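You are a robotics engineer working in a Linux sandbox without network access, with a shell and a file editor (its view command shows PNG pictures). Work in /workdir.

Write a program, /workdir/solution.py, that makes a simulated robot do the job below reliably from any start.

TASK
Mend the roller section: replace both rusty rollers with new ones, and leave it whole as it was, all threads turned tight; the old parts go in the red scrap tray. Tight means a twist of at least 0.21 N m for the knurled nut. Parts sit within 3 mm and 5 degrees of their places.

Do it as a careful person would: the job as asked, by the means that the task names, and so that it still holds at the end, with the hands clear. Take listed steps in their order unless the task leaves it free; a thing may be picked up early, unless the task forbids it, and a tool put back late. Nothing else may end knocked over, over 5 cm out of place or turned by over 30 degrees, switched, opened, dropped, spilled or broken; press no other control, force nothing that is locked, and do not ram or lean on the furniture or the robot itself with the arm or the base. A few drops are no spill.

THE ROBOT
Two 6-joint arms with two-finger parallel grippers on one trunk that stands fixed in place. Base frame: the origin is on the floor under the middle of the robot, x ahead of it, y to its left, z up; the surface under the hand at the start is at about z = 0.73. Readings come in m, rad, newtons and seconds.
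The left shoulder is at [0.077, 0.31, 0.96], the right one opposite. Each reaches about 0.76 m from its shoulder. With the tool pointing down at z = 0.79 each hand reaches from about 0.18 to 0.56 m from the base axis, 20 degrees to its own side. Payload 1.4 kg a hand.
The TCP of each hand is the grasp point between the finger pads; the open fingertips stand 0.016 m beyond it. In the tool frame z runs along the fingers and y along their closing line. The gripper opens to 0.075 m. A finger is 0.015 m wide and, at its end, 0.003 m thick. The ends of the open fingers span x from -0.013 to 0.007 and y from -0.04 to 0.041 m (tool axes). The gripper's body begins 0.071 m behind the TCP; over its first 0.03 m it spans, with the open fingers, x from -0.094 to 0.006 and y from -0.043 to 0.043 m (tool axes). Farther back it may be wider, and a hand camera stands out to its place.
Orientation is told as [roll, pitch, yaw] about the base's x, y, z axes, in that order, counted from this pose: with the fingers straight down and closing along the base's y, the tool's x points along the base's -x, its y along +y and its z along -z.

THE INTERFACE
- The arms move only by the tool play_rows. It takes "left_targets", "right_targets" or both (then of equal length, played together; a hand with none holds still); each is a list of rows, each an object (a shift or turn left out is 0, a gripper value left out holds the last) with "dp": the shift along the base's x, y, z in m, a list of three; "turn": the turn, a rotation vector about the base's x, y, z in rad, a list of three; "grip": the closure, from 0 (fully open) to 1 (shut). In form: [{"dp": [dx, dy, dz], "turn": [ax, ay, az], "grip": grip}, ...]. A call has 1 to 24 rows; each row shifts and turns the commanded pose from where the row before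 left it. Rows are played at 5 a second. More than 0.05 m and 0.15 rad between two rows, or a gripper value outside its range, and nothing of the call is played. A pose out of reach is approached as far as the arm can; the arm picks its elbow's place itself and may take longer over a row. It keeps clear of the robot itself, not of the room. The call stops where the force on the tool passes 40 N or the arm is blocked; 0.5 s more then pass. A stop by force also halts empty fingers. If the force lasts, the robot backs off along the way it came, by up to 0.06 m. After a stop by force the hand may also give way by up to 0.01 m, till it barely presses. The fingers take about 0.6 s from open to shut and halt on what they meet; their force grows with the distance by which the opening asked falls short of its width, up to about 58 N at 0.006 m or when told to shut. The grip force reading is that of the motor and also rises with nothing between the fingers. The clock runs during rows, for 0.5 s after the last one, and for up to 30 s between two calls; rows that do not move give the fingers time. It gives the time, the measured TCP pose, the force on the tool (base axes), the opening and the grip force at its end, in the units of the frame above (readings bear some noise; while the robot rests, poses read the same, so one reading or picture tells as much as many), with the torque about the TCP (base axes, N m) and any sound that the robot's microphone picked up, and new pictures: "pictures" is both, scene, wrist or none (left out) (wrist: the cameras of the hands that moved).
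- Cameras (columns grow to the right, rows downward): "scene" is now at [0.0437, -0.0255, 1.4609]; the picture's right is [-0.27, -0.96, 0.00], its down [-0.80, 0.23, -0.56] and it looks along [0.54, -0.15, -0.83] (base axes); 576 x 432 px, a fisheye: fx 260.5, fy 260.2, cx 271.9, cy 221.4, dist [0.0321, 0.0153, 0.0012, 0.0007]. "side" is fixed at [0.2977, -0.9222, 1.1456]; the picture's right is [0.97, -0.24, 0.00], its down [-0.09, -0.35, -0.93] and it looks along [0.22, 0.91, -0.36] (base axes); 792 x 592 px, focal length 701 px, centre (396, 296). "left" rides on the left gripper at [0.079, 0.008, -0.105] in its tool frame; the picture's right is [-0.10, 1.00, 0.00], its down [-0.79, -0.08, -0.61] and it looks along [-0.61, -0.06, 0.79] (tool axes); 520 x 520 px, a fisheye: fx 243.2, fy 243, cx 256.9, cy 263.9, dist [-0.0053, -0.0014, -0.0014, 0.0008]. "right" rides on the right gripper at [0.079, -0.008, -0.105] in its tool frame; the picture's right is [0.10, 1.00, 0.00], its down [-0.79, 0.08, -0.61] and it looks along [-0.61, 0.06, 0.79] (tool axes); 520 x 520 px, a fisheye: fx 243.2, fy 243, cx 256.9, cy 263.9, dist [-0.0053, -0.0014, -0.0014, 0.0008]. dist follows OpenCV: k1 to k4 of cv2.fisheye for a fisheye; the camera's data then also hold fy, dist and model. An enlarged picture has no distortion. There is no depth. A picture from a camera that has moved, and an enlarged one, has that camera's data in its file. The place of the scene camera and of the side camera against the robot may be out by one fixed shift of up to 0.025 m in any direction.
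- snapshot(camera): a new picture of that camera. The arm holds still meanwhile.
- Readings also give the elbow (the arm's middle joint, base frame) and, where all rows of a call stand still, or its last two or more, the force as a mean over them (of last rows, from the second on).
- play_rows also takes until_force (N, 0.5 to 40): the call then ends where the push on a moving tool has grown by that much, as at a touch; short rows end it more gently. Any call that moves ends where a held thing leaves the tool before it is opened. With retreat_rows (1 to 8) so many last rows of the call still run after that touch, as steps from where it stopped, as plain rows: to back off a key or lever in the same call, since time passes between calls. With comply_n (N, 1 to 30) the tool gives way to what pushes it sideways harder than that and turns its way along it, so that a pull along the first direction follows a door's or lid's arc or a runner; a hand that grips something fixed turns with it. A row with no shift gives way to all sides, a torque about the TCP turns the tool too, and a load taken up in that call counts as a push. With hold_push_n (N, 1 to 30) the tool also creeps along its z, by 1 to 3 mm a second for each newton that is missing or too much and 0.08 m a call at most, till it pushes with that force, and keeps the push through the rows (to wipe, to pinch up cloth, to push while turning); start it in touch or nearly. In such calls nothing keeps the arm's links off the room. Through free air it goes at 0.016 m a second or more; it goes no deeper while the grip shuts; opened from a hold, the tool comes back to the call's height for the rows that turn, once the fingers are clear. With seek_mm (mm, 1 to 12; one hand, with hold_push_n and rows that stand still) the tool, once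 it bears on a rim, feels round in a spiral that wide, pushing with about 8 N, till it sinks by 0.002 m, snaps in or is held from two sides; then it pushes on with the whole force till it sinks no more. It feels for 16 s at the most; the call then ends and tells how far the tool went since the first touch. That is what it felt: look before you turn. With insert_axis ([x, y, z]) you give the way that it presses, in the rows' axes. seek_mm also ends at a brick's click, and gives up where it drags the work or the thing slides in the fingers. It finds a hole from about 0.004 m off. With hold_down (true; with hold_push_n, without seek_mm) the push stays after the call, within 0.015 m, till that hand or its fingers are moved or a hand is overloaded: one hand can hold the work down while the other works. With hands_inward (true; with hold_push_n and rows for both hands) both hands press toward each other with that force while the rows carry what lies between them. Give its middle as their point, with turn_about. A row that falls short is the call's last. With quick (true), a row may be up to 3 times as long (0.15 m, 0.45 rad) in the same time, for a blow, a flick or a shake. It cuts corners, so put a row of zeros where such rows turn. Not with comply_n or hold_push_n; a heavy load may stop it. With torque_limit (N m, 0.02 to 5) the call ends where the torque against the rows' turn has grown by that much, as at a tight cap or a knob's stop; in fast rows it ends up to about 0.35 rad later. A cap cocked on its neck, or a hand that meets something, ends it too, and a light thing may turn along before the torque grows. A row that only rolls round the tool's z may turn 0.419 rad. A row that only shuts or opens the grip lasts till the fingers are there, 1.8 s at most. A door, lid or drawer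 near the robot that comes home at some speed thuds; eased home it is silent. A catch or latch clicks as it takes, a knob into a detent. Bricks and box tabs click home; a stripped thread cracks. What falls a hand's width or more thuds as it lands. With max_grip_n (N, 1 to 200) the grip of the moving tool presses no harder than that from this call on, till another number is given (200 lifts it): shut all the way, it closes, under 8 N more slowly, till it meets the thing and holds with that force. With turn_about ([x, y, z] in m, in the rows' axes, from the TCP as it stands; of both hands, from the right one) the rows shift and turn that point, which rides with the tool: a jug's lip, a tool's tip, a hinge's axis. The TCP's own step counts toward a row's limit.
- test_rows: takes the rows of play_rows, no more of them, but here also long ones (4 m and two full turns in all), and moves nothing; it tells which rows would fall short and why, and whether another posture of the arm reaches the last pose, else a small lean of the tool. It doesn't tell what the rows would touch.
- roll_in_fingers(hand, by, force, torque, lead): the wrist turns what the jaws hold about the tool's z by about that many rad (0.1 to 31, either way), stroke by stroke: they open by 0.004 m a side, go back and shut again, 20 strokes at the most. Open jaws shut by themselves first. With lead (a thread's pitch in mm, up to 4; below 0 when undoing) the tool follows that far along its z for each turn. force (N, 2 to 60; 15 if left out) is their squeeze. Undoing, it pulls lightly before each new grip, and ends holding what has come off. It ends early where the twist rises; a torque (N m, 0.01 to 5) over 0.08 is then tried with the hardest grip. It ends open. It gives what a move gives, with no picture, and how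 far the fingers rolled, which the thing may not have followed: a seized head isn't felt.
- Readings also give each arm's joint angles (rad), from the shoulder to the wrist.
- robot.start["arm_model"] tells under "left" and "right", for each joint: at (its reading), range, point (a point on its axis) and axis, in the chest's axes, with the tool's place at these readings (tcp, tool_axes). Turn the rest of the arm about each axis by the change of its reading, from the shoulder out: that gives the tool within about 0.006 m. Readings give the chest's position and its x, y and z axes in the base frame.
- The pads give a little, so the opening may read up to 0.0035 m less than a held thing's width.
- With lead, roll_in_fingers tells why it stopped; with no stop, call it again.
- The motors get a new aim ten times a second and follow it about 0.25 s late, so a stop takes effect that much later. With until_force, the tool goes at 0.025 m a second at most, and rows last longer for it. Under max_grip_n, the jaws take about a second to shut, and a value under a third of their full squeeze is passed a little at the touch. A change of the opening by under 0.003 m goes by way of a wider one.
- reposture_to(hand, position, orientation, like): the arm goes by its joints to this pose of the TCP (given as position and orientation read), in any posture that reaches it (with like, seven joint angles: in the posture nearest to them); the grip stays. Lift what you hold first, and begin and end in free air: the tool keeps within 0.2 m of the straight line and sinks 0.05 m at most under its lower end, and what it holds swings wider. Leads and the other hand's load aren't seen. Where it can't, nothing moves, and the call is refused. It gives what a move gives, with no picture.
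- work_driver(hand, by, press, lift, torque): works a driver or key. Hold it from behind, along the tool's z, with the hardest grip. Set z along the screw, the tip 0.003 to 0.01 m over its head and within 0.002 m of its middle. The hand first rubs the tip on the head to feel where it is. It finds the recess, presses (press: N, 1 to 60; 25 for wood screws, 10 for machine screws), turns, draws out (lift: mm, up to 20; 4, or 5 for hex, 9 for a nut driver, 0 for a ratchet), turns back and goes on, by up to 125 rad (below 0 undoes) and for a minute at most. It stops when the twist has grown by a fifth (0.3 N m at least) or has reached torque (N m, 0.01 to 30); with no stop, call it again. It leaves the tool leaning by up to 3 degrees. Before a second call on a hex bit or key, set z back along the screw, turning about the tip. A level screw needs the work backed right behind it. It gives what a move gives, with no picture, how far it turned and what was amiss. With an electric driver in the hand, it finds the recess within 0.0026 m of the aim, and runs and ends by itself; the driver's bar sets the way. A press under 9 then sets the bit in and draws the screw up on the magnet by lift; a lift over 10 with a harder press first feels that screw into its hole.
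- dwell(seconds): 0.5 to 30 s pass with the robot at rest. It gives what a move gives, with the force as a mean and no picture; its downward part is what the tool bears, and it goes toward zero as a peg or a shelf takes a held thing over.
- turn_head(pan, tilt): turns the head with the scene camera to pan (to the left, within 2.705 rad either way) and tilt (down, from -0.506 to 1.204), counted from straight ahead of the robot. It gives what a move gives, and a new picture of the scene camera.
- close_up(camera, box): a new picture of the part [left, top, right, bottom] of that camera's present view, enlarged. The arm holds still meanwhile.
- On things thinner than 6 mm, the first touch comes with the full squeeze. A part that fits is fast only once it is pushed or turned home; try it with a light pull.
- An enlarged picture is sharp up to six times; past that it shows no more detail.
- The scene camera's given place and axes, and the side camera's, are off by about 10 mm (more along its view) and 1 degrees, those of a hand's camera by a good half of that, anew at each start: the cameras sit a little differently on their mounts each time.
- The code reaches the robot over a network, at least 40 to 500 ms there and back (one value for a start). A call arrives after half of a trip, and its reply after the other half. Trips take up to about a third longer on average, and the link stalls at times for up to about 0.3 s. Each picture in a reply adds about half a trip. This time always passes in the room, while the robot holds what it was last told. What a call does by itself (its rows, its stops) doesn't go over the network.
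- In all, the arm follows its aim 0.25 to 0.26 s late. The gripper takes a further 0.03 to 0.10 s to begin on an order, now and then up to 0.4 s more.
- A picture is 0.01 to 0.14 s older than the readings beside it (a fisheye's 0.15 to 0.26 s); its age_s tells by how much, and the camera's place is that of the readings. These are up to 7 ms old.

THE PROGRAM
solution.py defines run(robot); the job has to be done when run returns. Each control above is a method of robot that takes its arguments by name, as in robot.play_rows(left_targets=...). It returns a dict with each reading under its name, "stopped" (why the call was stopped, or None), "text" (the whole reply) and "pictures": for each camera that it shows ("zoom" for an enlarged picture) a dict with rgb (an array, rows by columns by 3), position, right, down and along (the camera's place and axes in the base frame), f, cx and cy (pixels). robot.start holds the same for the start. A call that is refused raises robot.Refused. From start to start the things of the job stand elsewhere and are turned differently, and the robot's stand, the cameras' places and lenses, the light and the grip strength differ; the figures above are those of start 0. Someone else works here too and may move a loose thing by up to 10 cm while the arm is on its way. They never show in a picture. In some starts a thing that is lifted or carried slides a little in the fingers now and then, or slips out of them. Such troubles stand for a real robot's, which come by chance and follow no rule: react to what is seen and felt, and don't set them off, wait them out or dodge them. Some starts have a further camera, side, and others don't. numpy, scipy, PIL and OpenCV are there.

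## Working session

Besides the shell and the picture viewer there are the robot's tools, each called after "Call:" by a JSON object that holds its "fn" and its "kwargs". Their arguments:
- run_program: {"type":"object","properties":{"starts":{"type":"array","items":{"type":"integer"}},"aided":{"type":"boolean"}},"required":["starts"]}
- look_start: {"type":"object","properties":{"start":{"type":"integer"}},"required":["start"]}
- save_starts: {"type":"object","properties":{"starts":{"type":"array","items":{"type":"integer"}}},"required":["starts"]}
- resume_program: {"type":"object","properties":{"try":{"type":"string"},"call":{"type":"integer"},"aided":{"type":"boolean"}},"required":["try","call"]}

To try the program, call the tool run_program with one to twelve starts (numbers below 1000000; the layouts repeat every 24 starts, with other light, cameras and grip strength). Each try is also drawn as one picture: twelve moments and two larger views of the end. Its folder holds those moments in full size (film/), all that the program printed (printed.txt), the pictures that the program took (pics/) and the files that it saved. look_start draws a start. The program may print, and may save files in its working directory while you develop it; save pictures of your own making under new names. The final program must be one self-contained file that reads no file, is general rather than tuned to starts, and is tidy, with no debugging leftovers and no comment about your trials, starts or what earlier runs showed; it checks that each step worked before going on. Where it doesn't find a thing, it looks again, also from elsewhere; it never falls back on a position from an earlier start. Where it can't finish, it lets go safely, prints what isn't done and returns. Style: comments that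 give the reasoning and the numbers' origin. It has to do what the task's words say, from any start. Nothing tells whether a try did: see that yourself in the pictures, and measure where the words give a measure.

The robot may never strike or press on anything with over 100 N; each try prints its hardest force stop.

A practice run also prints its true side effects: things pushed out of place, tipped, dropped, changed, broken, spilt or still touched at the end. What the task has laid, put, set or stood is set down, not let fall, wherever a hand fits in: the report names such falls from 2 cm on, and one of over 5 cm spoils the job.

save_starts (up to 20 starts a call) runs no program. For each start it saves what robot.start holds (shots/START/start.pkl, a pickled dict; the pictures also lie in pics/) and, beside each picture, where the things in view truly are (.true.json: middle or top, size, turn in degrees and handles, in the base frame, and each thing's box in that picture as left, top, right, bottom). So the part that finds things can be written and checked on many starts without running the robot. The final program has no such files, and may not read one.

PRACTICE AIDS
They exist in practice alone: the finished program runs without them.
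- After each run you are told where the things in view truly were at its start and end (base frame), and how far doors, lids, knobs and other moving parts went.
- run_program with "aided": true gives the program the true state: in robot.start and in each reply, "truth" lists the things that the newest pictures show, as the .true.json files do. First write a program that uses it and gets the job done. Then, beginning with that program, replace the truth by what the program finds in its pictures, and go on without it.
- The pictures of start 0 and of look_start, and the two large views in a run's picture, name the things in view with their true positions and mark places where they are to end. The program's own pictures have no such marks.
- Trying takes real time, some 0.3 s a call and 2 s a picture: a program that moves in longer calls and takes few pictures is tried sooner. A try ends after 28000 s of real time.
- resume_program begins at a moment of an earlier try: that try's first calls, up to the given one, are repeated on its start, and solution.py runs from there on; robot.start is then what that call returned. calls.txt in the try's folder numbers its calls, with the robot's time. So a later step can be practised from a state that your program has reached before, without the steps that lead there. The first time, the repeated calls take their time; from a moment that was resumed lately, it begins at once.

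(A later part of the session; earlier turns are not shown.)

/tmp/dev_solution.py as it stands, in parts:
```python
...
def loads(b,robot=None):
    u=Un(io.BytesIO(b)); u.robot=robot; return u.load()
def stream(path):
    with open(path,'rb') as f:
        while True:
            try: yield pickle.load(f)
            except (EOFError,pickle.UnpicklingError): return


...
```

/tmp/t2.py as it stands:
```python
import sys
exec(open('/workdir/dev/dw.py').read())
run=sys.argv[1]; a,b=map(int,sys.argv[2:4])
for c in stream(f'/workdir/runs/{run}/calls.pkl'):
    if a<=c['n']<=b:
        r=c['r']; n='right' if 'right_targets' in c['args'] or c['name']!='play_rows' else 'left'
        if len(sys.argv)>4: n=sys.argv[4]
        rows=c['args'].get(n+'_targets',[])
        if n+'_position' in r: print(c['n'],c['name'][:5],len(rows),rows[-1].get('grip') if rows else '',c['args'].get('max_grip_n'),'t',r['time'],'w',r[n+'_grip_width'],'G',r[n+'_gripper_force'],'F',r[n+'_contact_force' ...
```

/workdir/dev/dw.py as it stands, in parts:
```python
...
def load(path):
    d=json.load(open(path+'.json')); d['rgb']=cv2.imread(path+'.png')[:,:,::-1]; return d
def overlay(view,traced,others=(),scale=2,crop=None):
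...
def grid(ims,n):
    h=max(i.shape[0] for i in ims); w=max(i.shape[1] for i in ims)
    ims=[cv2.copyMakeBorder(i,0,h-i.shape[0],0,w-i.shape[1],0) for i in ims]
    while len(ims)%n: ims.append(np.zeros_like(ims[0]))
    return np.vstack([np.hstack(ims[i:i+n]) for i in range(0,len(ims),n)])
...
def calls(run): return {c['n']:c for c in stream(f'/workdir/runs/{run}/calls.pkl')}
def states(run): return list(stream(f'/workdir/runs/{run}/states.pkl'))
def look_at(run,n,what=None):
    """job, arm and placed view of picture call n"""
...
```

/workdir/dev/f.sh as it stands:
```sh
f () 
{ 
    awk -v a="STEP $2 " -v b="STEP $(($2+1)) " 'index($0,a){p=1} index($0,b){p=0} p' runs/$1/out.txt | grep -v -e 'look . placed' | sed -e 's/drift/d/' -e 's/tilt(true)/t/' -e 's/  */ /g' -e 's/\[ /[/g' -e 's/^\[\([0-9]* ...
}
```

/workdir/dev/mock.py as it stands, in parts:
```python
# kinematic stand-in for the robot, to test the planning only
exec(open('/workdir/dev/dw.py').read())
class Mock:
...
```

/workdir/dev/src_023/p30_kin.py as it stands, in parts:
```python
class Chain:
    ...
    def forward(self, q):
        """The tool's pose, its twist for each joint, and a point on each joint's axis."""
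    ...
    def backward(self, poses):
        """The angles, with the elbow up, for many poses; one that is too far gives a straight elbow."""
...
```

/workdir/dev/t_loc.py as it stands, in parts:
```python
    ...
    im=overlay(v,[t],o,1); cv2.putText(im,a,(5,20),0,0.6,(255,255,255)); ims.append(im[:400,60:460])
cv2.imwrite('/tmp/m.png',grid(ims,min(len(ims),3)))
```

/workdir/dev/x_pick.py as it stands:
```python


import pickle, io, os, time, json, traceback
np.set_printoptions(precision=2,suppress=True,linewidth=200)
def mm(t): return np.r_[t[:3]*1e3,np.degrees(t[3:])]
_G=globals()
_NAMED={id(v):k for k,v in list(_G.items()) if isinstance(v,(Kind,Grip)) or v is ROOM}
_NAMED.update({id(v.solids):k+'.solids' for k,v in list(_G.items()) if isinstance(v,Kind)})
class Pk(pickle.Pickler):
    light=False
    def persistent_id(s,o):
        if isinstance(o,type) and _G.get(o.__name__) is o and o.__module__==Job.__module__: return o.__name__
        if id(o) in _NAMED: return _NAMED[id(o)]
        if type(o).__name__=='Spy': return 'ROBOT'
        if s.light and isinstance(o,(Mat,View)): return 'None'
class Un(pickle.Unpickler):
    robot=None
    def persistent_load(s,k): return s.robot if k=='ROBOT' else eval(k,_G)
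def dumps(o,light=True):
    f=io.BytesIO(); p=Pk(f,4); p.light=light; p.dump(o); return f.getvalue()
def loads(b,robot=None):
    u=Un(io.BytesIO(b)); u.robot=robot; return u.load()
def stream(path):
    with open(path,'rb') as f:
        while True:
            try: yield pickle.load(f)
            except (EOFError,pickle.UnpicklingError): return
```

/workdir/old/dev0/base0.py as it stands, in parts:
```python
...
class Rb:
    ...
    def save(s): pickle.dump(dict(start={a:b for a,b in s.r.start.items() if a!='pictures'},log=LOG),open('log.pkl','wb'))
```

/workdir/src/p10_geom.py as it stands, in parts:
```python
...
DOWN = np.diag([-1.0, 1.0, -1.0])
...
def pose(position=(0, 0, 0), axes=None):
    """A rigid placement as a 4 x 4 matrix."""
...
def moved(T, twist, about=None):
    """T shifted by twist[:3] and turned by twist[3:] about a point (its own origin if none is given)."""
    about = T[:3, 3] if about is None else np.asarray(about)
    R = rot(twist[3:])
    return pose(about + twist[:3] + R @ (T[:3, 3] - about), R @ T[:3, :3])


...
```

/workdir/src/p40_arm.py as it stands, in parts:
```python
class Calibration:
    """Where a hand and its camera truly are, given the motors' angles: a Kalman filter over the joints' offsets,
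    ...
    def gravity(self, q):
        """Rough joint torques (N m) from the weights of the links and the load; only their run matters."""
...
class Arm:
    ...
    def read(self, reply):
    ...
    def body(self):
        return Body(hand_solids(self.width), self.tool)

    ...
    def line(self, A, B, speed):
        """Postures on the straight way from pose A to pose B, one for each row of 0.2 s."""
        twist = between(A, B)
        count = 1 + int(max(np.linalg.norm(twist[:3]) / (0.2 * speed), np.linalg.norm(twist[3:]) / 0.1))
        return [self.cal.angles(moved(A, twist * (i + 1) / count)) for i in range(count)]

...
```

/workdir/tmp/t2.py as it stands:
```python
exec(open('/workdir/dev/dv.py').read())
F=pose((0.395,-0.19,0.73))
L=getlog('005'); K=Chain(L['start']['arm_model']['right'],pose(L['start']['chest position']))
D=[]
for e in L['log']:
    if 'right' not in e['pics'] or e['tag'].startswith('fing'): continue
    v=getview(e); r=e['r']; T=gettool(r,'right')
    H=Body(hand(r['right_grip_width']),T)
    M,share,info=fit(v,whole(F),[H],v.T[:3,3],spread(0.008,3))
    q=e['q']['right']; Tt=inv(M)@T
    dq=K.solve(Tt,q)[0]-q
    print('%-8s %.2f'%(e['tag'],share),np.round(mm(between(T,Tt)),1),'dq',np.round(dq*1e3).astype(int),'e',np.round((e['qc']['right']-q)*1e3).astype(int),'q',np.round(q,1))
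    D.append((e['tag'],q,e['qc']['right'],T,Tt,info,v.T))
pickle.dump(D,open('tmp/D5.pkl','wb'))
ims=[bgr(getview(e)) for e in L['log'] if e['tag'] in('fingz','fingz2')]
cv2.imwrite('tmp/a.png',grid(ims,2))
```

```bash
cd /workdir; cat dev/e7.py; sed -n 52,60p dev/dw.py; grep -h -A1 -B1 seek runs/0{17,18,19,20}*/out.txt | cut -c1-220 | head -40
```

```text
def extra(job):
    cfg=json.load(open('/workdir/dev/cfg.json')); far=job.frame.T[0,3]>0.45
    nut=job.all_of(NUT)[int(far)]; w=job.wrench_on(nut); arm=w.arm; n=arm.name
    def txt(r): return [l[:330] for l in r['text'].split('\n') if not l.startswith(('left_','right_','chest','head','time','truth')) and 'allow a turn' not in l][:3]
    def show(tag):
        r=arm.reply; P(tag,inF(arm.held.T) if arm.held else '','F',r[n+'_contact_force'],'sent-read',None if arm.sent is None else mm(between(arm.chain.forward(arm.q)[0],arm.sent)).round(1))
    def probe():
        out=[]
        for i in range(9):
            st=Wrench.stroke; arm.follow(w.arc(w.angle-0.12,False)[1:]*(4 if i==0 else 1),2,0.0,free=False); a=arm.reply[n+'_torque'][2]; arm.rest(); out.append('%.1f:%.2f/%.2f'%(arm.width*1e3,a,arm.reply[n+'_torque'][2]))
        P('probe',*out)
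    w.turns=0; w.undo(); job.check_grasp(arm); P('lead',(arm.lead*1e3).round(0).tolist())
    goal=w.nut_at(w.middle,6)
    for off in ((0,0,0),(0.003,0.001,0),(-0.001,-0.003,0)):
        g=pose(off)@goal; above=raised(g,0.012)
        for i in range(3):
            arm.settle(above@inv(arm.grasp),0.0001,0.02,1); job.check_grasp(arm)
        arm.glide(raised(g,0.002)@inv(arm.grasp),0.025,free=False); show('down')
        t=S.t
        r=arm.robot.play_rows(**{n+'_targets':[{}]*2},hold_push_n=6,seek_mm=5,insert_axis=[0,0,-1]); arm.read(r); arm.sent=None
        P('seek %.1f s'%(S.t-t),txt(r)); show('sought')
        arm.rest(); job.check_grasp(arm)
        t=S.t
        try:
            arm.resume(); P('resume %.1f s'%(S.t-t),txt(arm.reply)); show('resumed')
        except Exception as e: P('refused',e); arm.sent=arm.chain.forward(arm.q)[0]
        arm.glide(raised(arm.tool,0.018),0.03,free=False); show('lifted')
    P('lead',(arm.lead*1e3).round(0).tolist())
    job.attempt(job.screw_on,nut); P('lead',(arm.lead*1e3).round(0).tolist())
def look_at(run,n,what=None):
    """job, arm and placed view of picture call n"""
    C=calls(run); st=[s for s in states(run) if (s['n']==n-1 and s['what']=='look' if what is None else s['n']==n and s['what']==what)][0]
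    job=loads(st['job']); arm=[a for a in job.arms if a.name==st['arm']][0]; v=getview(C[n])
    if what is None:
        arm.look=lambda: (arm.place(v),v)[1]
        job.look(arm)
    else: arm.place(v)
    return job,arm,v
[103 324]    ! stopped in row 2 (right hand): it sank and bears again, or is held from two sides; the commanded pose is now the measured one [('the right tool went since the first touch', [0.0042, 0.0011, -0.0117]), ('st
[103 324] seek 6.7 s ['the right tool went since the first touch: [0.0042, 0.0011, -0.0117]', 'stopped in row 2 (right hand): it sank and bears again, or is held from two sides; the commanded pose is now the measured one
[103 324] sought [108.8   4.1  77.2  16.1   4.9] F [-0.8, -0.4, 2.5] sent-read None
--
[116 348]    ! stopped in row 2 (right hand): it sank and bears again, or is held from two sides; the commanded pose is now the measured one [('the right tool went since the first touch', [0.0032, 0.0008, -0.0119]), ('st
[116 348] seek 4.9 s ['the right tool went since the first touch: [0.0032, 0.0008, -0.0119]', 'stopped in row 2 (right hand): it sank and bears again, or is held from two sides; the commanded pose is now the measured one
[116 348] sought [108.2   5.1  77.   16.3   3.2] F [-0.2, 0.8, 1.4] sent-read None
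--
[129 374]    ! stopped in row 2 (right hand): it sank and bears again, or is held from two sides; the commanded pose is now the measured one [('the right tool went since the first touch', [0.0065, 0.0016, -0.0117]), ('st
[129 374] seek 6.7 s ['the right tool went since the first touch: [0.0065, 0.0016, -0.0117]', 'stopped in row 2 (right hand): it sank and bears again, or is held from two sides; the commanded pose is now the measured one
[129 374] sought [108.4   1.3  77.4  16.2   5.5] F [-1.3, 0.6, 1.7] sent-read None
```

```bash
cd /workdir; cat > dev/t_grasp.py <<'E'
# t_grasp.py RUN:call ... : the held thing as fitted in that picture
exec(open('/workdir/dev/dw.py').read())
ims=[]
for a in sys.argv[1:]:
    run,n=a.split(':'); n=int(n); b,k=run.split('_'); run=f'{b}_start{k}'
    job,arm,v=look_at(run,n,'grasp')
    im=overlay(v,[arm.held,job.frame],[arm.body()],1); cv2.putText(im,a,(5,20),0,0.6,(255,255,255)); ims.append(im)
cv2.imwrite('/tmp/m.png',grid(ims,min(len(ims),3)))
E
python3 dev/t_grasp.py 024_35:151 024_35:154 024_40:199; grep -n "^\[15[1-4] " runs/024_start35/out.txt
```

```text
77:[151 515]   look r placed 0.88 [ 0.6 -0.2  0.4  0.  -0.1 -0.1]
78:[151 515]   grasp bar 47/50/54 w 15.9 [-206.8 -125.    50.8   88.6    0.4] slid [ 0.3  0.6  1.3 -1.3 -0.2  0.7] err [-0.8 -1.   0.8] yaw -89.4 tilt(true) 0.0
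79:[154 526]   look r placed 0.90 [-1.9 -0.4  0.7 -0.   0.2  0.2]
80:[154 526]   grasp bar 57/69/76 w 15.9 [ 94.1   0.3 110.7 -89.8   1.7] slid [-1.5  0.4  3.9 -1.3  1.6 -0.3] err [ 5.1  0.3 -5.3] yaw -89.8 tilt(true) 2.0
```

View /tmp/m.png

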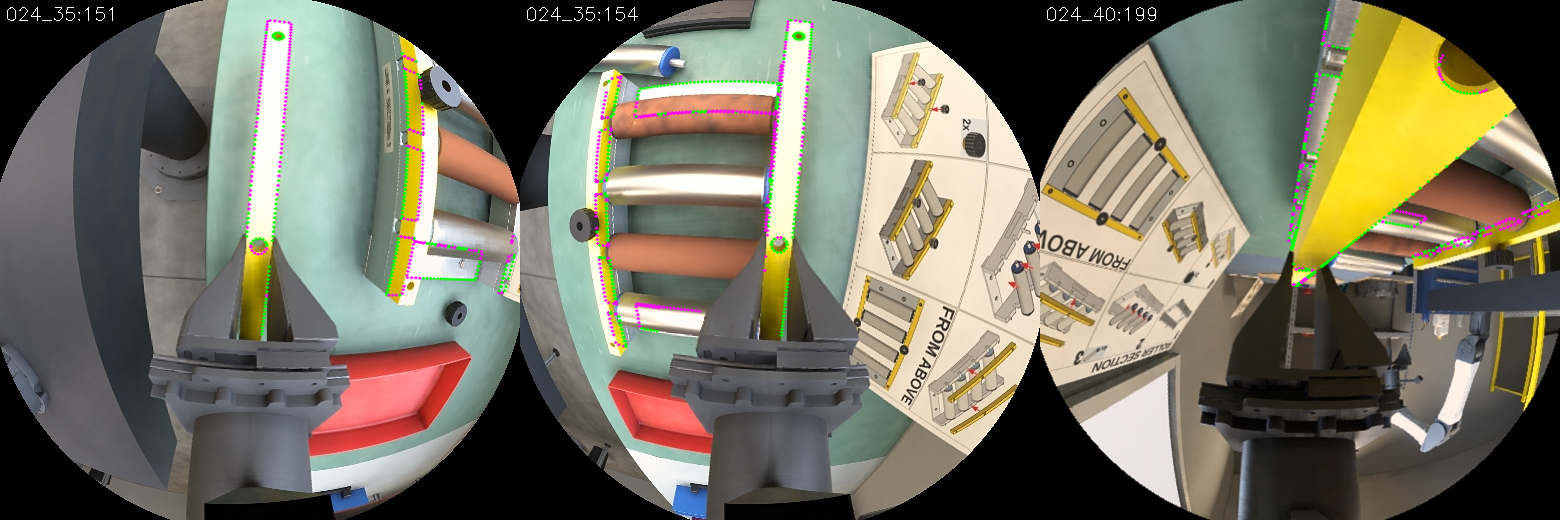

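```bash
cd /workdir; cat > dev/t_lead.py <<'E'
# t_lead.py RUN from to [arm]: aim minus reading for each joint at the end of each move (mrad), with the last direction
exec(open('/workdir/dev/dw.py').read())
b,k=sys.argv[1].split('_'); run=f'{b}_start{k}'; a,b=map(int,sys.argv[2:4]); n=sys.argv[4] if len(sys.argv)>4 else 'right'
ST=states(run); arm=[x for x in loads(ST[0]['job']).arms if x.name==n][0]; ch=arm.chain; sent=ch.forward(ch.at)[0]; prev=None
for c in stream(f'/workdir/runs/{run}/calls.pkl'):
    if c['name']=='reposture_to' and c['args']['hand']==n: sent=pose(c['args']['position'],Rotation.from_euler('xyz',c['args']['orientation']).as_matrix()@DOWN)
    rows=c['args'].get(n+'_targets',[])
    for x in rows: sent=moved(sent,np.r_[x['dp'],x['turn']])
    if n+'_position' not in c['r']: continue
    q=np.array(c['r'][n+'_joint angles'])[ch.used]
    if a<=c['n']<=b and rows:
        aim=ch.backward(sent[None])[0]
        print(c['n'],'%2d'%len(rows),'q',q.round(2),'aim-q',((aim-q)*1e3).round(0).astype(int),'dq',np.clip((q-prev)*1e3,-99,99).round(0).astype(int),'F',c['r'][n+'_contact_force'])
    prev=q
for s in ST:
    if a<=s['n']<=b and s['what']=='look':
        x=[x for x in loads(s['job']).arms if x.name==n][0]; print(s['n'],(x.lead*1e3).round(0).astype(int).tolist(),(x.cal.x[Calibration.SLACK]*1e3).round(1))
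E
python3 dev/t_lead.py 024_35 120 172
```

```text
120  3 q [ 0.    0.71  1.91  0.09  1.51 -0.11] aim-q [ 2 -8 -8  1  5  2] dq [ 0 12  3  0 -2  0] F [-1.7, -0.3, -0.4]
121 10 q [-0.01  0.54  2.01  0.18  1.51 -0.11] aim-q [ -3 -30  18   7 -10 -18] dq [-12 -99  99  87  -3  -4] F [3.6, 0.8, -0.5]
123 10 q [0.06 0.61 1.67 0.63 1.42 0.56] aim-q [  8  21 -21  28 -14  43] dq [ 65  68 -99  99 -93  99] F [-3.2, -0.4, 0.8]
124 24 q [0.18 1.12 0.74 1.32 1.24 1.76] aim-q [ -6  28  -2  -3 -13 -13] dq [ 99  99 -99  99 -99  99] F [-1.6, 0.8, -0.3]
126 11 q [0.18 1.14 0.68 1.36 1.24 1.77] aim-q [ -8  20  16 -10 -17 -15] dq [  0  30 -70  35  -1   9] F [-1.4, -1.0, 0.8]
127 10 q [0.22 1.18 0.77 1.2  1.23 1.81] aim-q [  5  29  13  -7 -15  11] dq [ 37  37  98 -99  -2  40] F [1.0, 0.0, 2.1]
128 10 q [0.22 1.18 0.78 1.2  1.23 1.8 ] aim-q [ -6  32   5   0 -11 -14] dq [-7  0  9 -8 -4 -7] F [0.2, -0.6, 1.9]
129 10 q [0.22 1.19 0.78 1.2  1.23 1.8 ] aim-q [ -6  29   5   2 -15 -11] dq [ 1  5 -2  1  4 -2] F [0.0, 0.1, 1.1]
130  3 q [0.22 1.19 0.78 1.2  1.23 1.8 ] aim-q [ 0  4 -7  9  3  4] dq [ 2  2 -2 -1  0 -3] F [2.1, 0.7, 1.2]
131 11 q [0.22 1.16 0.68 1.33 1.23 1.8 ] aim-q [  0 -38 -48  20 -20   2] dq [  0 -25 -96  99  -2  -2] F [1.6, 0.2, -3.9]
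134 15 q [0.1  0.33 1.61 1.27 1.24 1.67] aim-q [ -7 -31  -2   2  -5 -18] dq [-99 -99  99 -56  11 -99] F [3.3, 0.8, -1.4]
135 24 q [-0.05  0.2   2.56  0.57  1.26  1.5 ] aim-q [ -6   5   5   5 -39 -13] dq [-99 -99  99 -99  15 -99] F [-0.2, 0.6, -1.0]
137 13 q [-0.04  0.16  2.58  0.57  1.27  1.52] aim-q [ -7   8   5  -4 -42 -17] dq [ 12 -35  14   0  16  18] F [0.8, 0.6, -0.9]
138 12 q [-0.05  0.16  2.58  0.56  1.27  1.52] aim-q [ -2   8   3  -3 -40 -13] dq [-5 -5  3 -5 -3 -5] F [-1.1, 0.6, -0.4]
139 11 q [-0.04  0.34  2.62  0.33  1.26  1.52] aim-q [  8  16   3  -5 -10   2] dq [  5  99  44 -99 -13   0] F [0.6, -0.8, 0.8]
140  4 q [-0.04  0.36  2.62  0.33  1.26  1.52] aim-q [ 10   6 -18 -14  31   6] dq [-2 16 -7 -2  4 -2] F [-2.0, -0.9, 0.3]
142  3 q [-0.04  0.36  2.62  0.33  1.27  1.52] aim-q [ 1 -3 -7  7 -9  1] dq [-3  0  2 -2  7  2] F [0.3, -0.3, 0.0]
143 10 q [-0.12  0.15  2.55  0.61  1.27  1.44] aim-q [ -3 -10 -16   6  15 -12] dq [-74 -99 -68  99   3 -74] F [0.1, 1.2, -1.7]
145 11 q [-0.16  0.18  2.61  0.53  1.22  1.41] aim-q [ -4  11   8  -6 -14 -11] dq [-42  29  56 -78 -57 -35] F [-0.4, 1.2, 1.1]
147 12 q [-0.08  0.39  2.66  0.24  1.22  1.5 ] aim-q [ 8 11  3  6  2  9] dq [ 82  99  50 -99   1  93] F [0.5, -0.4, 0.8]
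148  3 q [-0.08  0.4   2.66  0.23  1.22  1.5 ] aim-q [ 1 -5 -4  9  0  0] dq [ 0  3  0 -2  0  0] F [-0.1, -0.7, -0.7]
149 12 q [-0.08  0.19  2.63  0.48  1.22  1.5 ] aim-q [  3 -17 -21   6 -24  -1] dq [ -3 -99 -29  99   0   0] F [-1.0, 0.8, -3.5]
152 18 q [0.1  0.3  1.48 1.43 1.24 1.69] aim-q [  6  12 -43  24  -1  13] dq [ 99  99 -99  99  20  99] F [-3.1, -1.0, -4.3]
153 24 q [0.21 1.15 0.62 1.37 1.23 1.79] aim-q [ -6   3 -20   3 -42 -12] dq [ 99  99 -99 -54  -9  98] F [-0.1, 0.8, -1.7]
155 16 q [0.22 1.23 0.55 1.42 1.25 1.79] aim-q [ -6  24 -69  23 -40 -12] dq [  7  71 -79  43  21   7] F [-4.6, -0.5, -2.2]
157 17 q [0.22 1.29 0.46 1.45 1.24 1.79] aim-q [ -2  -8 -50  27 -29 -12] dq [ -4  70 -96  33 -11   0] F [3.2, 0.7, -1.8]
160 14 q [0.22 1.23 0.5  1.42 1.24 1.79] aim-q [ -3  24 -42  33 -36 -12] dq [  0 -23  14 -23   7  -2] F [-6.9, -0.5, -1.8]
163 14 q [0.22 1.21 0.57 1.4  1.25 1.79] aim-q [ -5  31 -84  34 -40 -12] dq [  2 -31  75 -35   4   0] F [-8.1, -0.7, -3.7]
166 14 q [0.22 1.24 0.52 1.43 1.25 1.8 ] aim-q [ -6  -1 -27   2 -38 -16] dq [  7  28 -38  22   0   9] F [-4.2, -0.2, -2.1]
169 12 q [0.22 1.22 0.65 1.34 1.23 1.8 ] aim-q [ -5  37 -58  -4 -26 -11] dq [ -1 -17  99 -80 -12  -5] F [-9.3, -1.3, -0.3]
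171 13 q [0.22 1.22 0.65 1.35 1.24 1.8 ] aim-q [ -7  33 -38 -20 -28  -9] dq [ 3 -4 -3  5  3  5] F [-7.4, -1.4, -0.2]
121 [[-7, -20, -19, -15, -10, -14], [6, 23, 16, 11, 14, 15]] [ 2.7  0.3  0.6 -0.6  2.   1.7]
124 [[-6, -20, -19, -11, -11, -14], [6, 25, 11, 11, 14, 15]] [ 2.7  0.1  0.8 -0.3  2.   1.7]
132 [[-6, -20, -19, -7, -14, -12], [5, 27, 13, 11, 14, 14]] [ 2.7 -0.   0.6 -0.1  2.   1.7]
135 [[-7, -20, -19, -7, -15, -12], [5, 22, 11, 11, 14, 14]] [ 1.6 -0.4  0.5 -2.3  2.   1.7]
143 [[-5, -16, -18, -12, -17, -12], [5, 16, 10, 9, 14, 14]] [ 1.6 -0.3  0.3 -2.3  2.   1.7]
145 [[-5, -16, -18, -10, -15, -12], [5, 14, 9, 9, 14, 14]] [ 1.4 -0.5 -0.2 -2.4  3.2  1.6]
150 [[-5, -16, -18, -5, -15, -12], [6, 13, 9, 9, 14, 11]] [ 1.3 -0.6 -0.4 -2.4  3.7  1.6]
153 [[-6, -11, -18, -2, -17, -12], [6, 13, 5, 9, 14, 11]] [ 1.8 -0.6 -0.6 -2.4  3.7  1. ]
```

```bash
cd /workdir; cat > dev/t_band.py <<'E'
exec(open('/workdir/dev/dw.py').read())
import glob
D=[]
for ri,run in enumerate(sorted(glob.glob('/workdir/runs/02[34]_*'))):
    job=loads(next(stream(run+'/states.pkl'))['job']); C=[{k:v for k,v in c.items() if k!='pics'} for c in stream(run+'/calls.pkl')]
    for ai,arm in enumerate(job.arms):
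        n=arm.name; ch=arm.chain; sent=ch.forward(ch.at)[0]
        for ci,c in enumerate(C):
            if c['name']=='reposture_to' and c['args']['hand']==n: sent=pose(c['args']['position'],Rotation.from_euler('xyz',c['args']['orientation']).as_matrix()@DOWN)
            rows=c['args'].get(n+'_targets',[]); Ts=[]
            for x in rows: sent=moved(sent,np.r_[x['dp'],x['turn']]); Ts.append(sent)
            r=c['r']
            if len(rows)<8 or r['stopped'] or c['args'].get('quick'): continue
            A=ch.backward(np.array(Ts[-8:]))
            if np.abs(A[-1]-A[-3]).max()>1e-3 or r[n+'_position'][2]<0.81: continue
            q=np.array(r[n+'_joint angles'])[ch.used]; w=r[n+'_grip_width']; G=r[n+'_gripper_force']
            held=0 if G<10 else 1 if w<0.02 else 2 if w<0.033 else 3
            d=A[-1]-A[-7]; d2=A[-1]-A[-5]
            arm.cal.load=0; g=arm.cal.gravity(q); Jz=ch.forward(q)[1][2]
            D.append(np.r_[ri,ai,held,int(run.split('start')[1]),A[-1]-q,d,g,Jz,q,c['n']])
np.save('/workdir/dev/band.npy',np.array(D)); print(len(D))
E
python3 dev/t_band.py; cat > /tmp/t4.py <<'E'
import numpy as np, cv2
D=np.load('/workdir/dev/band.npy'); res,d,g,Jz=(D[:,4+6*i:10+6*i] for i in range(4))
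im=np.full((700,1500,3),255,np.uint8); cols=[(0,0,0),(0,160,255),(255,0,0),(0,0,255)]
for j in range(6):
    x0,y0=(j%3)*500,(j//3)*350; gm=max(np.abs(g[:,j]).max(),1e-3); lo,hi=g[:,j].min(),g[:,j].max()+1e-3
    for k in range(-60,61,20): cv2.line(im,(x0,y0+175-int(k*2.5)),(x0+490,y0+175-int(k*2.5)),(220,220,220))
    cv2.putText(im,'j%d g %.2f..%.2f'%(j+1,lo,hi),(x0+5,y0+15),0,0.5,(0,0,0))
    for i in np.flatnonzero(np.abs(d[:,j])>0.008):
        p=(x0+10+int(470*(g[i,j]-lo)/(hi-lo)),y0+175-int(np.clip(res[i,j]*2500,-170,170)))
        if d[i,j]>0: cv2.circle(im,p,2,cols[int(D[i,2])],1)
        else: cv2.drawMarker(im,p,cols[int(D[i,2])],cv2.MARKER_TILTED_CROSS,4)
cv2.imwrite('/tmp/m.png',im)
E
python3 /tmp/t4.py
```

```text
741
```

View /tmp/m.png

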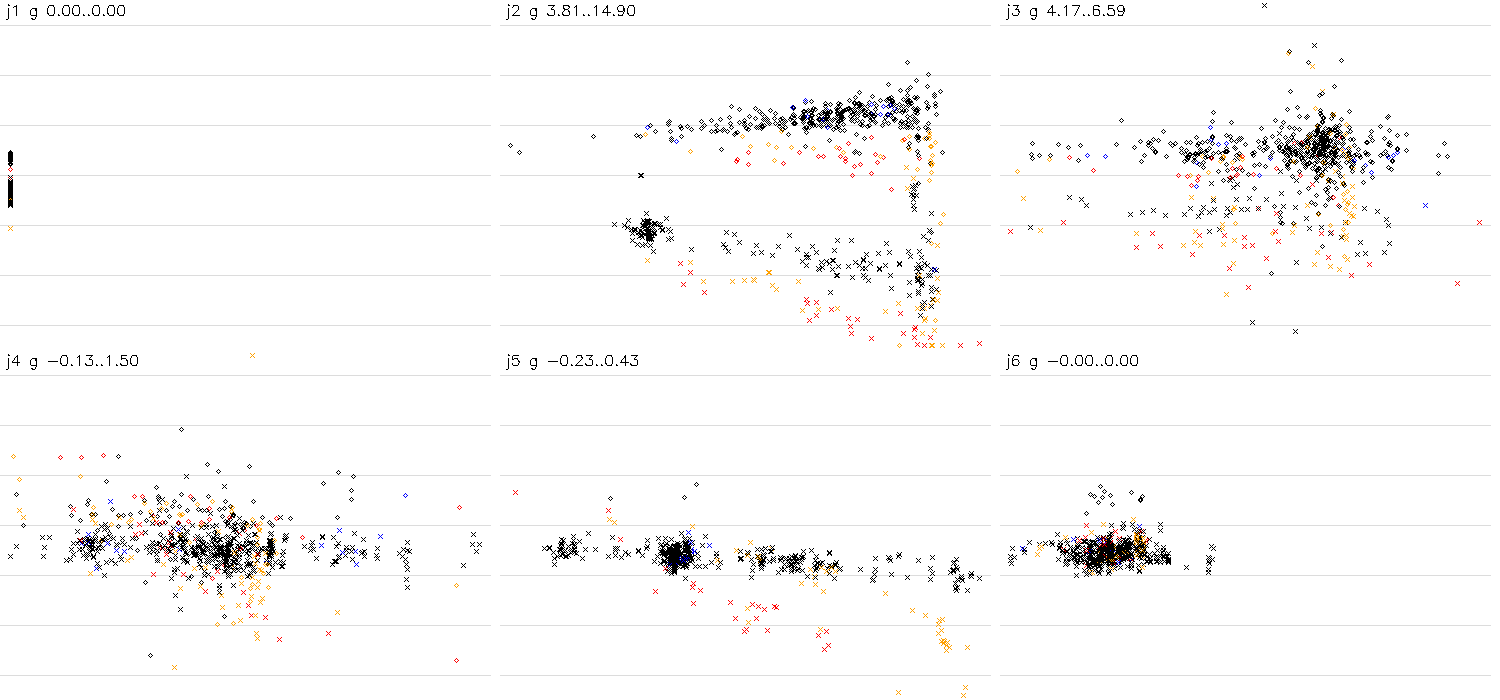

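```bash
cd /workdir; cat > /tmp/t5.py <<'E'
import numpy as np
from scipy.optimize import least_squares
np.set_printoptions(precision=2,suppress=True,linewidth=170)
D=np.load('/workdir/dev/band.npy'); res,d,g,Jz,q=(D[:,4+6*i:10+6*i] for i in range(5)); res=res*1e3
for j in range(6):
    m=np.abs(d[:,j])>0.008; s=np.sign(d[m,j]); G=g[m,j]; H=D[m,2]; J=Jz[m,j]
    A=np.c_[s>0,s<0,(s>0)*np.abs(G),(s<0)*np.abs(G),(H==1)*J,(H==2)*J,(H==3)*J].astype(float); y=res[m,j]
    f=least_squares(lambda x:np.r_[A@x-y,1e-3*x],np.zeros(7),loss='soft_l1',f_scale=2); e=A@f.x-y
    key=D[m,0]*2+D[m,1]; sc=[]; e2=e.copy()
    for k in np.unique(key):
        i=key==k
        if i.sum()>5:
            B=np.c_[A[i,:4]@f.x[:4]]; c=least_squares(lambda x:e[i]+B@x,np.zeros(1),loss='soft_l1',f_scale=2).x; sc.append(1+c[0]); e2[i]+=B@c
    print('j%d'%(j+1),'n',(s>0).sum(),(s<0).sum(),'a+,a-,b+,b-',f.x[:4],'load',f.x[4:],'mad %.1f -> %.1f'%(1.48*np.median(np.abs(e)),1.48*np.median(np.abs(e2))),'scale sd %.2f'%np.std(sc), 'p90 %.1f'%np.percentile(np.abs(e2),90))
E
python3 /tmp/t5.py
```

```text
j1 n 18 604 a+,a-,b+,b- [ 6.7  -6.97  0.    0.  ] load [0. 0. 0.] mad 1.8 -> 1.6 scale sd 0.16 p90 2.7
j2 n 458 269 a+,a-,b+,b- [ 8.62 -4.34  1.33 -2.6 ] load [30.31 -2.14 44.76] mad 3.7 -> 3.8 scale sd 0.10 p90 9.3
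j3 n 585 137 a+,a-,b+,b- [  8.15 -28.11   0.45   2.71] load [22.9   9.76 44.4 ] mad 5.9 -> 5.8 scale sd 0.21 p90 15.0
j4 n 160 572 a+,a-,b+,b- [ 3.28 -8.1   3.13 -3.2 ] load [226.52 -17.55 370.91] mad 5.4 -> 4.9 scale sd 0.20 p90 11.4
j5 n 3 552 a+,a-,b+,b- [ 13.67 -11.64 -23.98 -16.61] load [ 350.15 -289.76  427.98] mad 3.5 -> 2.6 scale sd 0.17 p90 5.0
j6 n 13 595 a+,a-,b+,b- [   11.53   -11.    -137.52 -1624.92] load [-520.71  990.37  322.65] mad 3.4 -> 2.5 scale sd 0.22 p90 4.4
```

```bash
cd /workdir; . dev/f.sh; W=108; f 024_start46 9 | sed -e 's/aim \[[^]]*\] d \[[^]]*\]//' | head -44;  f 024_start40 10 | head
```

```text
144 STEP 9 seat
144 plan bar[r off-16 p44 t0]
146 locate bar 85 [-202.3 -40.9 9.6 90. 0.2] moved [0.3 0.2 -0.1 0.1 0. -0. ] err [0.7 -0.9 0.6] yaw 90.0 t 
147 reach True [1.5 0. -0.3 -0.3 -0.1 -0.3]
151 grasp bar 77/77/79 w 15.7 [-199.2 -41.1 52.6 89.6 0.4] slid [0.8 -1.3 -0.4 0.2 -0.1 0.2] err [-0.2 -1.1 
154 grasp bar 78/78/78 w 15.7 [94.3 -2.3 104. 89.6 0.1] slid [0.1 -0.2 -0.1 0.2 -0. 0. ] err [0.3 -2.3 -1. ]
157 dab 30  at [0.2 -2.1 0. ] h 29.2 tilt 0.2 F [-2.2, 0.2, -0.5]
159 dab 30  at [-0.7 -0.9 -0.1] h 28.8 tilt 0.2 F [-3.0, -1.2, 0.9]
161 dab 30  at [2.2 0.8 0.3] h 28.9 tilt 0.4 F [-4.0, -0.9, -0.5]
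163 dab 30  at [-1.8 0.1 0.1] h 26.0 tilt 0.4 F [2.5, 1.1, -1.1]
165 dab 10  at [-2.1 -0.9 -0. ] h 12.9 tilt 0.3 F [-3.1, 0.6, -0.1]
167 dab 10  at [-1.1 -0.7 -0.4] h 13.7 tilt 1.2 F [-5.8, -1.3, 0.4]
169 dab 10  at [-1.6 -0.9 0.4] h 13.6 tilt 0.6 F [1.6, -0.3, 1.5]
171 dab 10  at [-2. -1. -0.8] h 12.0 tilt 0.4 F [-3.0, -0.9, 0.3]
173 dab 10  at [-1.9 -1.1 1. ] h 11.7 tilt 0.4 F [1.3, -0.4, 0.0]
175 dab 10  at [-1.8 -1. 0.2] h 12.5 tilt 0.6 F [2.5, 0.1, 0.2]
177 dab 10  at [-1.9 -1. -0.4] h 12.2 tilt 0.5 F [1.2, 0.0, 1.5]
179 dab 10  at [-1.4 -0.8 0.8] h 13.6 tilt 0.9 F [3.1, -0.2, 2.2]
181 dab 10  at [1.6 -0. -1.3] h 18.7 tilt 2.5 F [2.9, 0.4, 2.6]
184 dab 10  at [-0.5 -0.5 1.5] h 15.8 tilt 1.5 F [2.8, 0.1, 2.2]
184 SETBACK the bar did not find its seat
184 lower failed [92.7 -0.5 71.1 -88.4 1.5] F [2.8, 0.1, 2.2]
190 grasp bar 47/80/80 w 15.5 [93.9 -0.9 102.9 89.5 -3.3] slid [0.6 0.2 0.2 -0.1 3.2 0.4] err [-0.1 -1.9 -1.
193 dab 30  at [0.4 -1.2 0. ] h 29.2 tilt 0.4 F [-0.2, 1.0, -0.1]
195 dab 30  at [-1. -0.2 0. ] h 27.6 tilt -0.1 F [0.8, 1.7, -0.5]
197 dab 30  at [2.5 -0.8 -0.1] h 28.9 tilt 0.3 F [1.7, -0.2, 0.4]
199 dab 30  at [1.7 0.4 0.2] h 28.8 tilt 0.5 F [0.6, 0.5, 0.7]
201 dab 30  at [-2.1 0.7 -0. ] h 28.0 tilt 0.0 F [0.7, 0.3, -1.0]
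203 dab 30  at [-3.2 -0.9 -0. ] h 28.8 tilt 0.6 F [0.1, 0.2, -0.6]
205 dab 30  at [3.2 0.6 0.1] h 29.2 tilt 0.8 F [2.4, 0.8, 0.3]
207 dab 30  at [0.2 1.1 -0.2] h 28.8 tilt 0.9 F [1.8, -0.1, 1.3]
209 dab 30  at [-4.8 0.3 -0.1] h 28.8 tilt 0.3 F [0.6, 0.1, -0.5]
211 dab 30  at [5.4 -0.5 -0. ] h 29.1 tilt 0.2 F [-0.9, 0.1, 0.0]
213 dab 30  at [-1.2 -0.7 0.1] h 28.1 tilt 0.4 F [-3.0, -0.3, -0.6]
215 dab 30  at [1.5 1.7 -0.1] h 29.0 tilt 0.1 F [0.4, 0.5, 0.4]
217 dab 30  at [-0.5 -3.5 -0.2] h 29.2 tilt 0.3 F [1.3, 0.1, -0.9]
219 dab 30  at [-2. 3.5 0.1] h 28.5 tilt 0.1 F [0.2, -0.4, -0.7]
221 dab 30  at [-6.2 -0.6 0. ] h 29.1 tilt 0.3 F [-2.0, -0.6, 0.0]
223 dab 30  at [4.9 -0.9 -0.2] h 30.2 tilt 0.2 F [-0.3, -0.1, -0.4]
225 dab 30  at [2.9 -3.4 0.4] h 29.3 tilt 0.7 F [2.1, 0.4, 0.7]
227 dab 30  at [1.7 2.8 -0. ] h 28.8 tilt 0.6 F [0.5, -0.1, 0.7]
229 dab 30  at [6.1 0.1 -0.2] h 29.2 tilt 0.6 F [-3.2, -0.9, 0.3]
231 dab 30  at [-3. -0.2 0. ] h 29.1 tilt 0.2 F [-0.9, 1.4, -0.9]
233 dab 30  at [-4.6 0.7 -0.1] h 28.9 tilt 0.2 F [0.7, -0.8, -0.9]
152 STEP 10 park
152 plan bar[r off-16 p44 t-0]
156 SETBACK the fingers did not get around the bar
158 plan bar[r off-16 p44 t-0]
163 SETBACK the fingers did not get around the bar
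165 plan bar[r off-82 p38 t-0]
171 reach True [0.1 -1.3 -0. 0. 0. -0. ]
175 grasp bar 96 w 15.7 [86.8 -2.3 96.7 89.7 0.1] slid [-0.1 -0.4 0.3 0.1 -0.5 0.1] err [2.8 -0.3 -0.3] yaw 
178 grasp bar 97 w 15.7 [8.2 -212.7 45.6 0.1 -1. ] slid [0. 0.1 0.7 -0. 0.1 0. ] err [-0.8 -1.7 0.6] yaw -89
183 lower True [12.4 -214.6 7.9 -0.2 0.1] F [-1.3, 1.0, 4.4]
```

```bash
cd /workdir; python3 dev/t_lead.py 024_35 183 199 | cut -c1-170;  python3 /tmp/t2.py 024_start35 183 200
```

```text
183 12 q [0.22 1.2  0.67 1.34 1.23 1.8 ] aim-q [ -4  44 -56 -12 -23 -12] dq [  2 -43  82 -38  -2  23] F [-7.8, -1.6, -0.1]
185 14 q [0.22 1.23 0.61 1.35 1.22 1.79] aim-q [  1  45 -41   9 -12 -17] dq [ -4  22 -62   8 -12 -11] F [-8.1, -1.9, 1.8]
188 13 q [0.22 1.23 0.59 1.35 1.22 1.79] aim-q [  1  51 -40  20 -12 -16] dq [ 0 -3  5 -8  2 -5] F [-8.2, -1.9, 2.1]
193 13 q [0.22 1.32 0.38 1.54 1.22 1.79] aim-q [  2 -40   4  -8 -20  -3] dq [  0  75 -99  99   0   2] F [4.0, -0.1, -3.5]
196  3 q [0.22 1.32 0.38 1.54 1.22 1.79] aim-q [ 3  2  1 -3  3  0] dq [ 0  4 -9  0 -1  0] F [1.6, 0.1, 1.3]
197 12 q [0.18 1.32 0.35 1.54 1.21 1.75] aim-q [ -6 -30  29 -13  13 -13] dq [-33  -6 -26   9  -9 -35] F [1.8, 0.7, -0.8]
198  8 q [0.24 1.17 0.53 1.42 1.24 0.94] aim-q [ 10  -3  -1  10  21 -22] dq [ 58 -99  99 -99  38 -99] F [-6.5, -2.1, -0.6]
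183 play_ 12 None 200 t 597.8 w 0.0159 G 58.8 F [-7.8, -1.6, -0.1] [0.5402, -0.0941, 0.8233] 
184 dwell 0  None t 599.2 w 0.0159 G 58.5 F [-9.4, -2.6, 1.6] [0.5402, -0.0941, 0.8233] 
185 play_ 14 None 200 t 602.9 w 0.0159 G 59.5 F [-8.1, -1.9, 1.8] [0.5491, -0.0922, 0.8289] 
186 dwell 0  None t 604.2 w 0.0159 G 58.7 F [-3.6, -2.0, 1.9] [0.5519, -0.0916, 0.8319] 
187 dwell 0  None t 605.6 w 0.0159 G 59.9 F [-3.5, -1.7, 1.9] [0.5519, -0.0916, 0.8319] 
188 play_ 13 None 200 t 609.1 w 0.0159 G 58.8 F [-8.2, -1.9, 2.1] [0.5526, -0.0919, 0.8319] 
189 dwell 0  None t 610.6 w 0.0159 G 58.8 F [-7.5, -2.0, 2.5] [0.5516, -0.0917, 0.8299] 
190 dwell 0  None t 612.1 w 0.0159 G 59.3 F [-4.4, -1.2, 2.0] [0.5537, -0.0912, 0.8324] 
191 dwell 0  None t 613.4 w 0.0159 G 58.8 F [-3.7, -1.8, 2.9] [0.5537, -0.0912, 0.8324] 
192 dwell 0  None t 614.9 w 0.0159 G 59.3 F [-4.4, -1.2, 2.2] [0.5537, -0.0911, 0.8324] 
193 play_ 13 None 200 t 618.4 w 0.0159 G 59.6 F [4.0, -0.1, -3.5] [0.542, -0.0934, 0.8386] 
194 dwell 0  None t 619.8 w 0.0159 G 58.9 F [4.2, 0.7, -1.8] [0.5412, -0.0936, 0.8368] 
195 dwell 0  None t 621.1 w 0.0159 G 59.0 F [4.2, 1.4, -2.0] [0.5412, -0.0935, 0.8368] 
196 play_ 3 0.548 200 t 622.6 w 0.0337 G 0.1 F [1.6, 0.1, 1.3] [0.5426, -0.0935, 0.8368] 
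197 play_ 12 None 200 t 626.1 w 0.0337 G 0.0 F [1.8, 0.7, -0.8] [0.5506, -0.108, 0.8469] 
198 play_ 8 0.0 200 t 629.1 w 0.0746 G 0.1 F [-6.5, -2.1, -0.6] [0.5175, -0.0983, 0.869] stopped in row 8 (right hand): the arm w
199 dwell 0  None t 630.5 w 0.0746 G 0.0 F [-7.6, -0.6, -0.9] [0.5168, -0.0984, 0.8688] 
200 dwell 0  None t 631.9 w 0.0746 G 0.1 F [-6.6, -1.6, -0.8] [0.5181, -0.098, 0.8707] 
```

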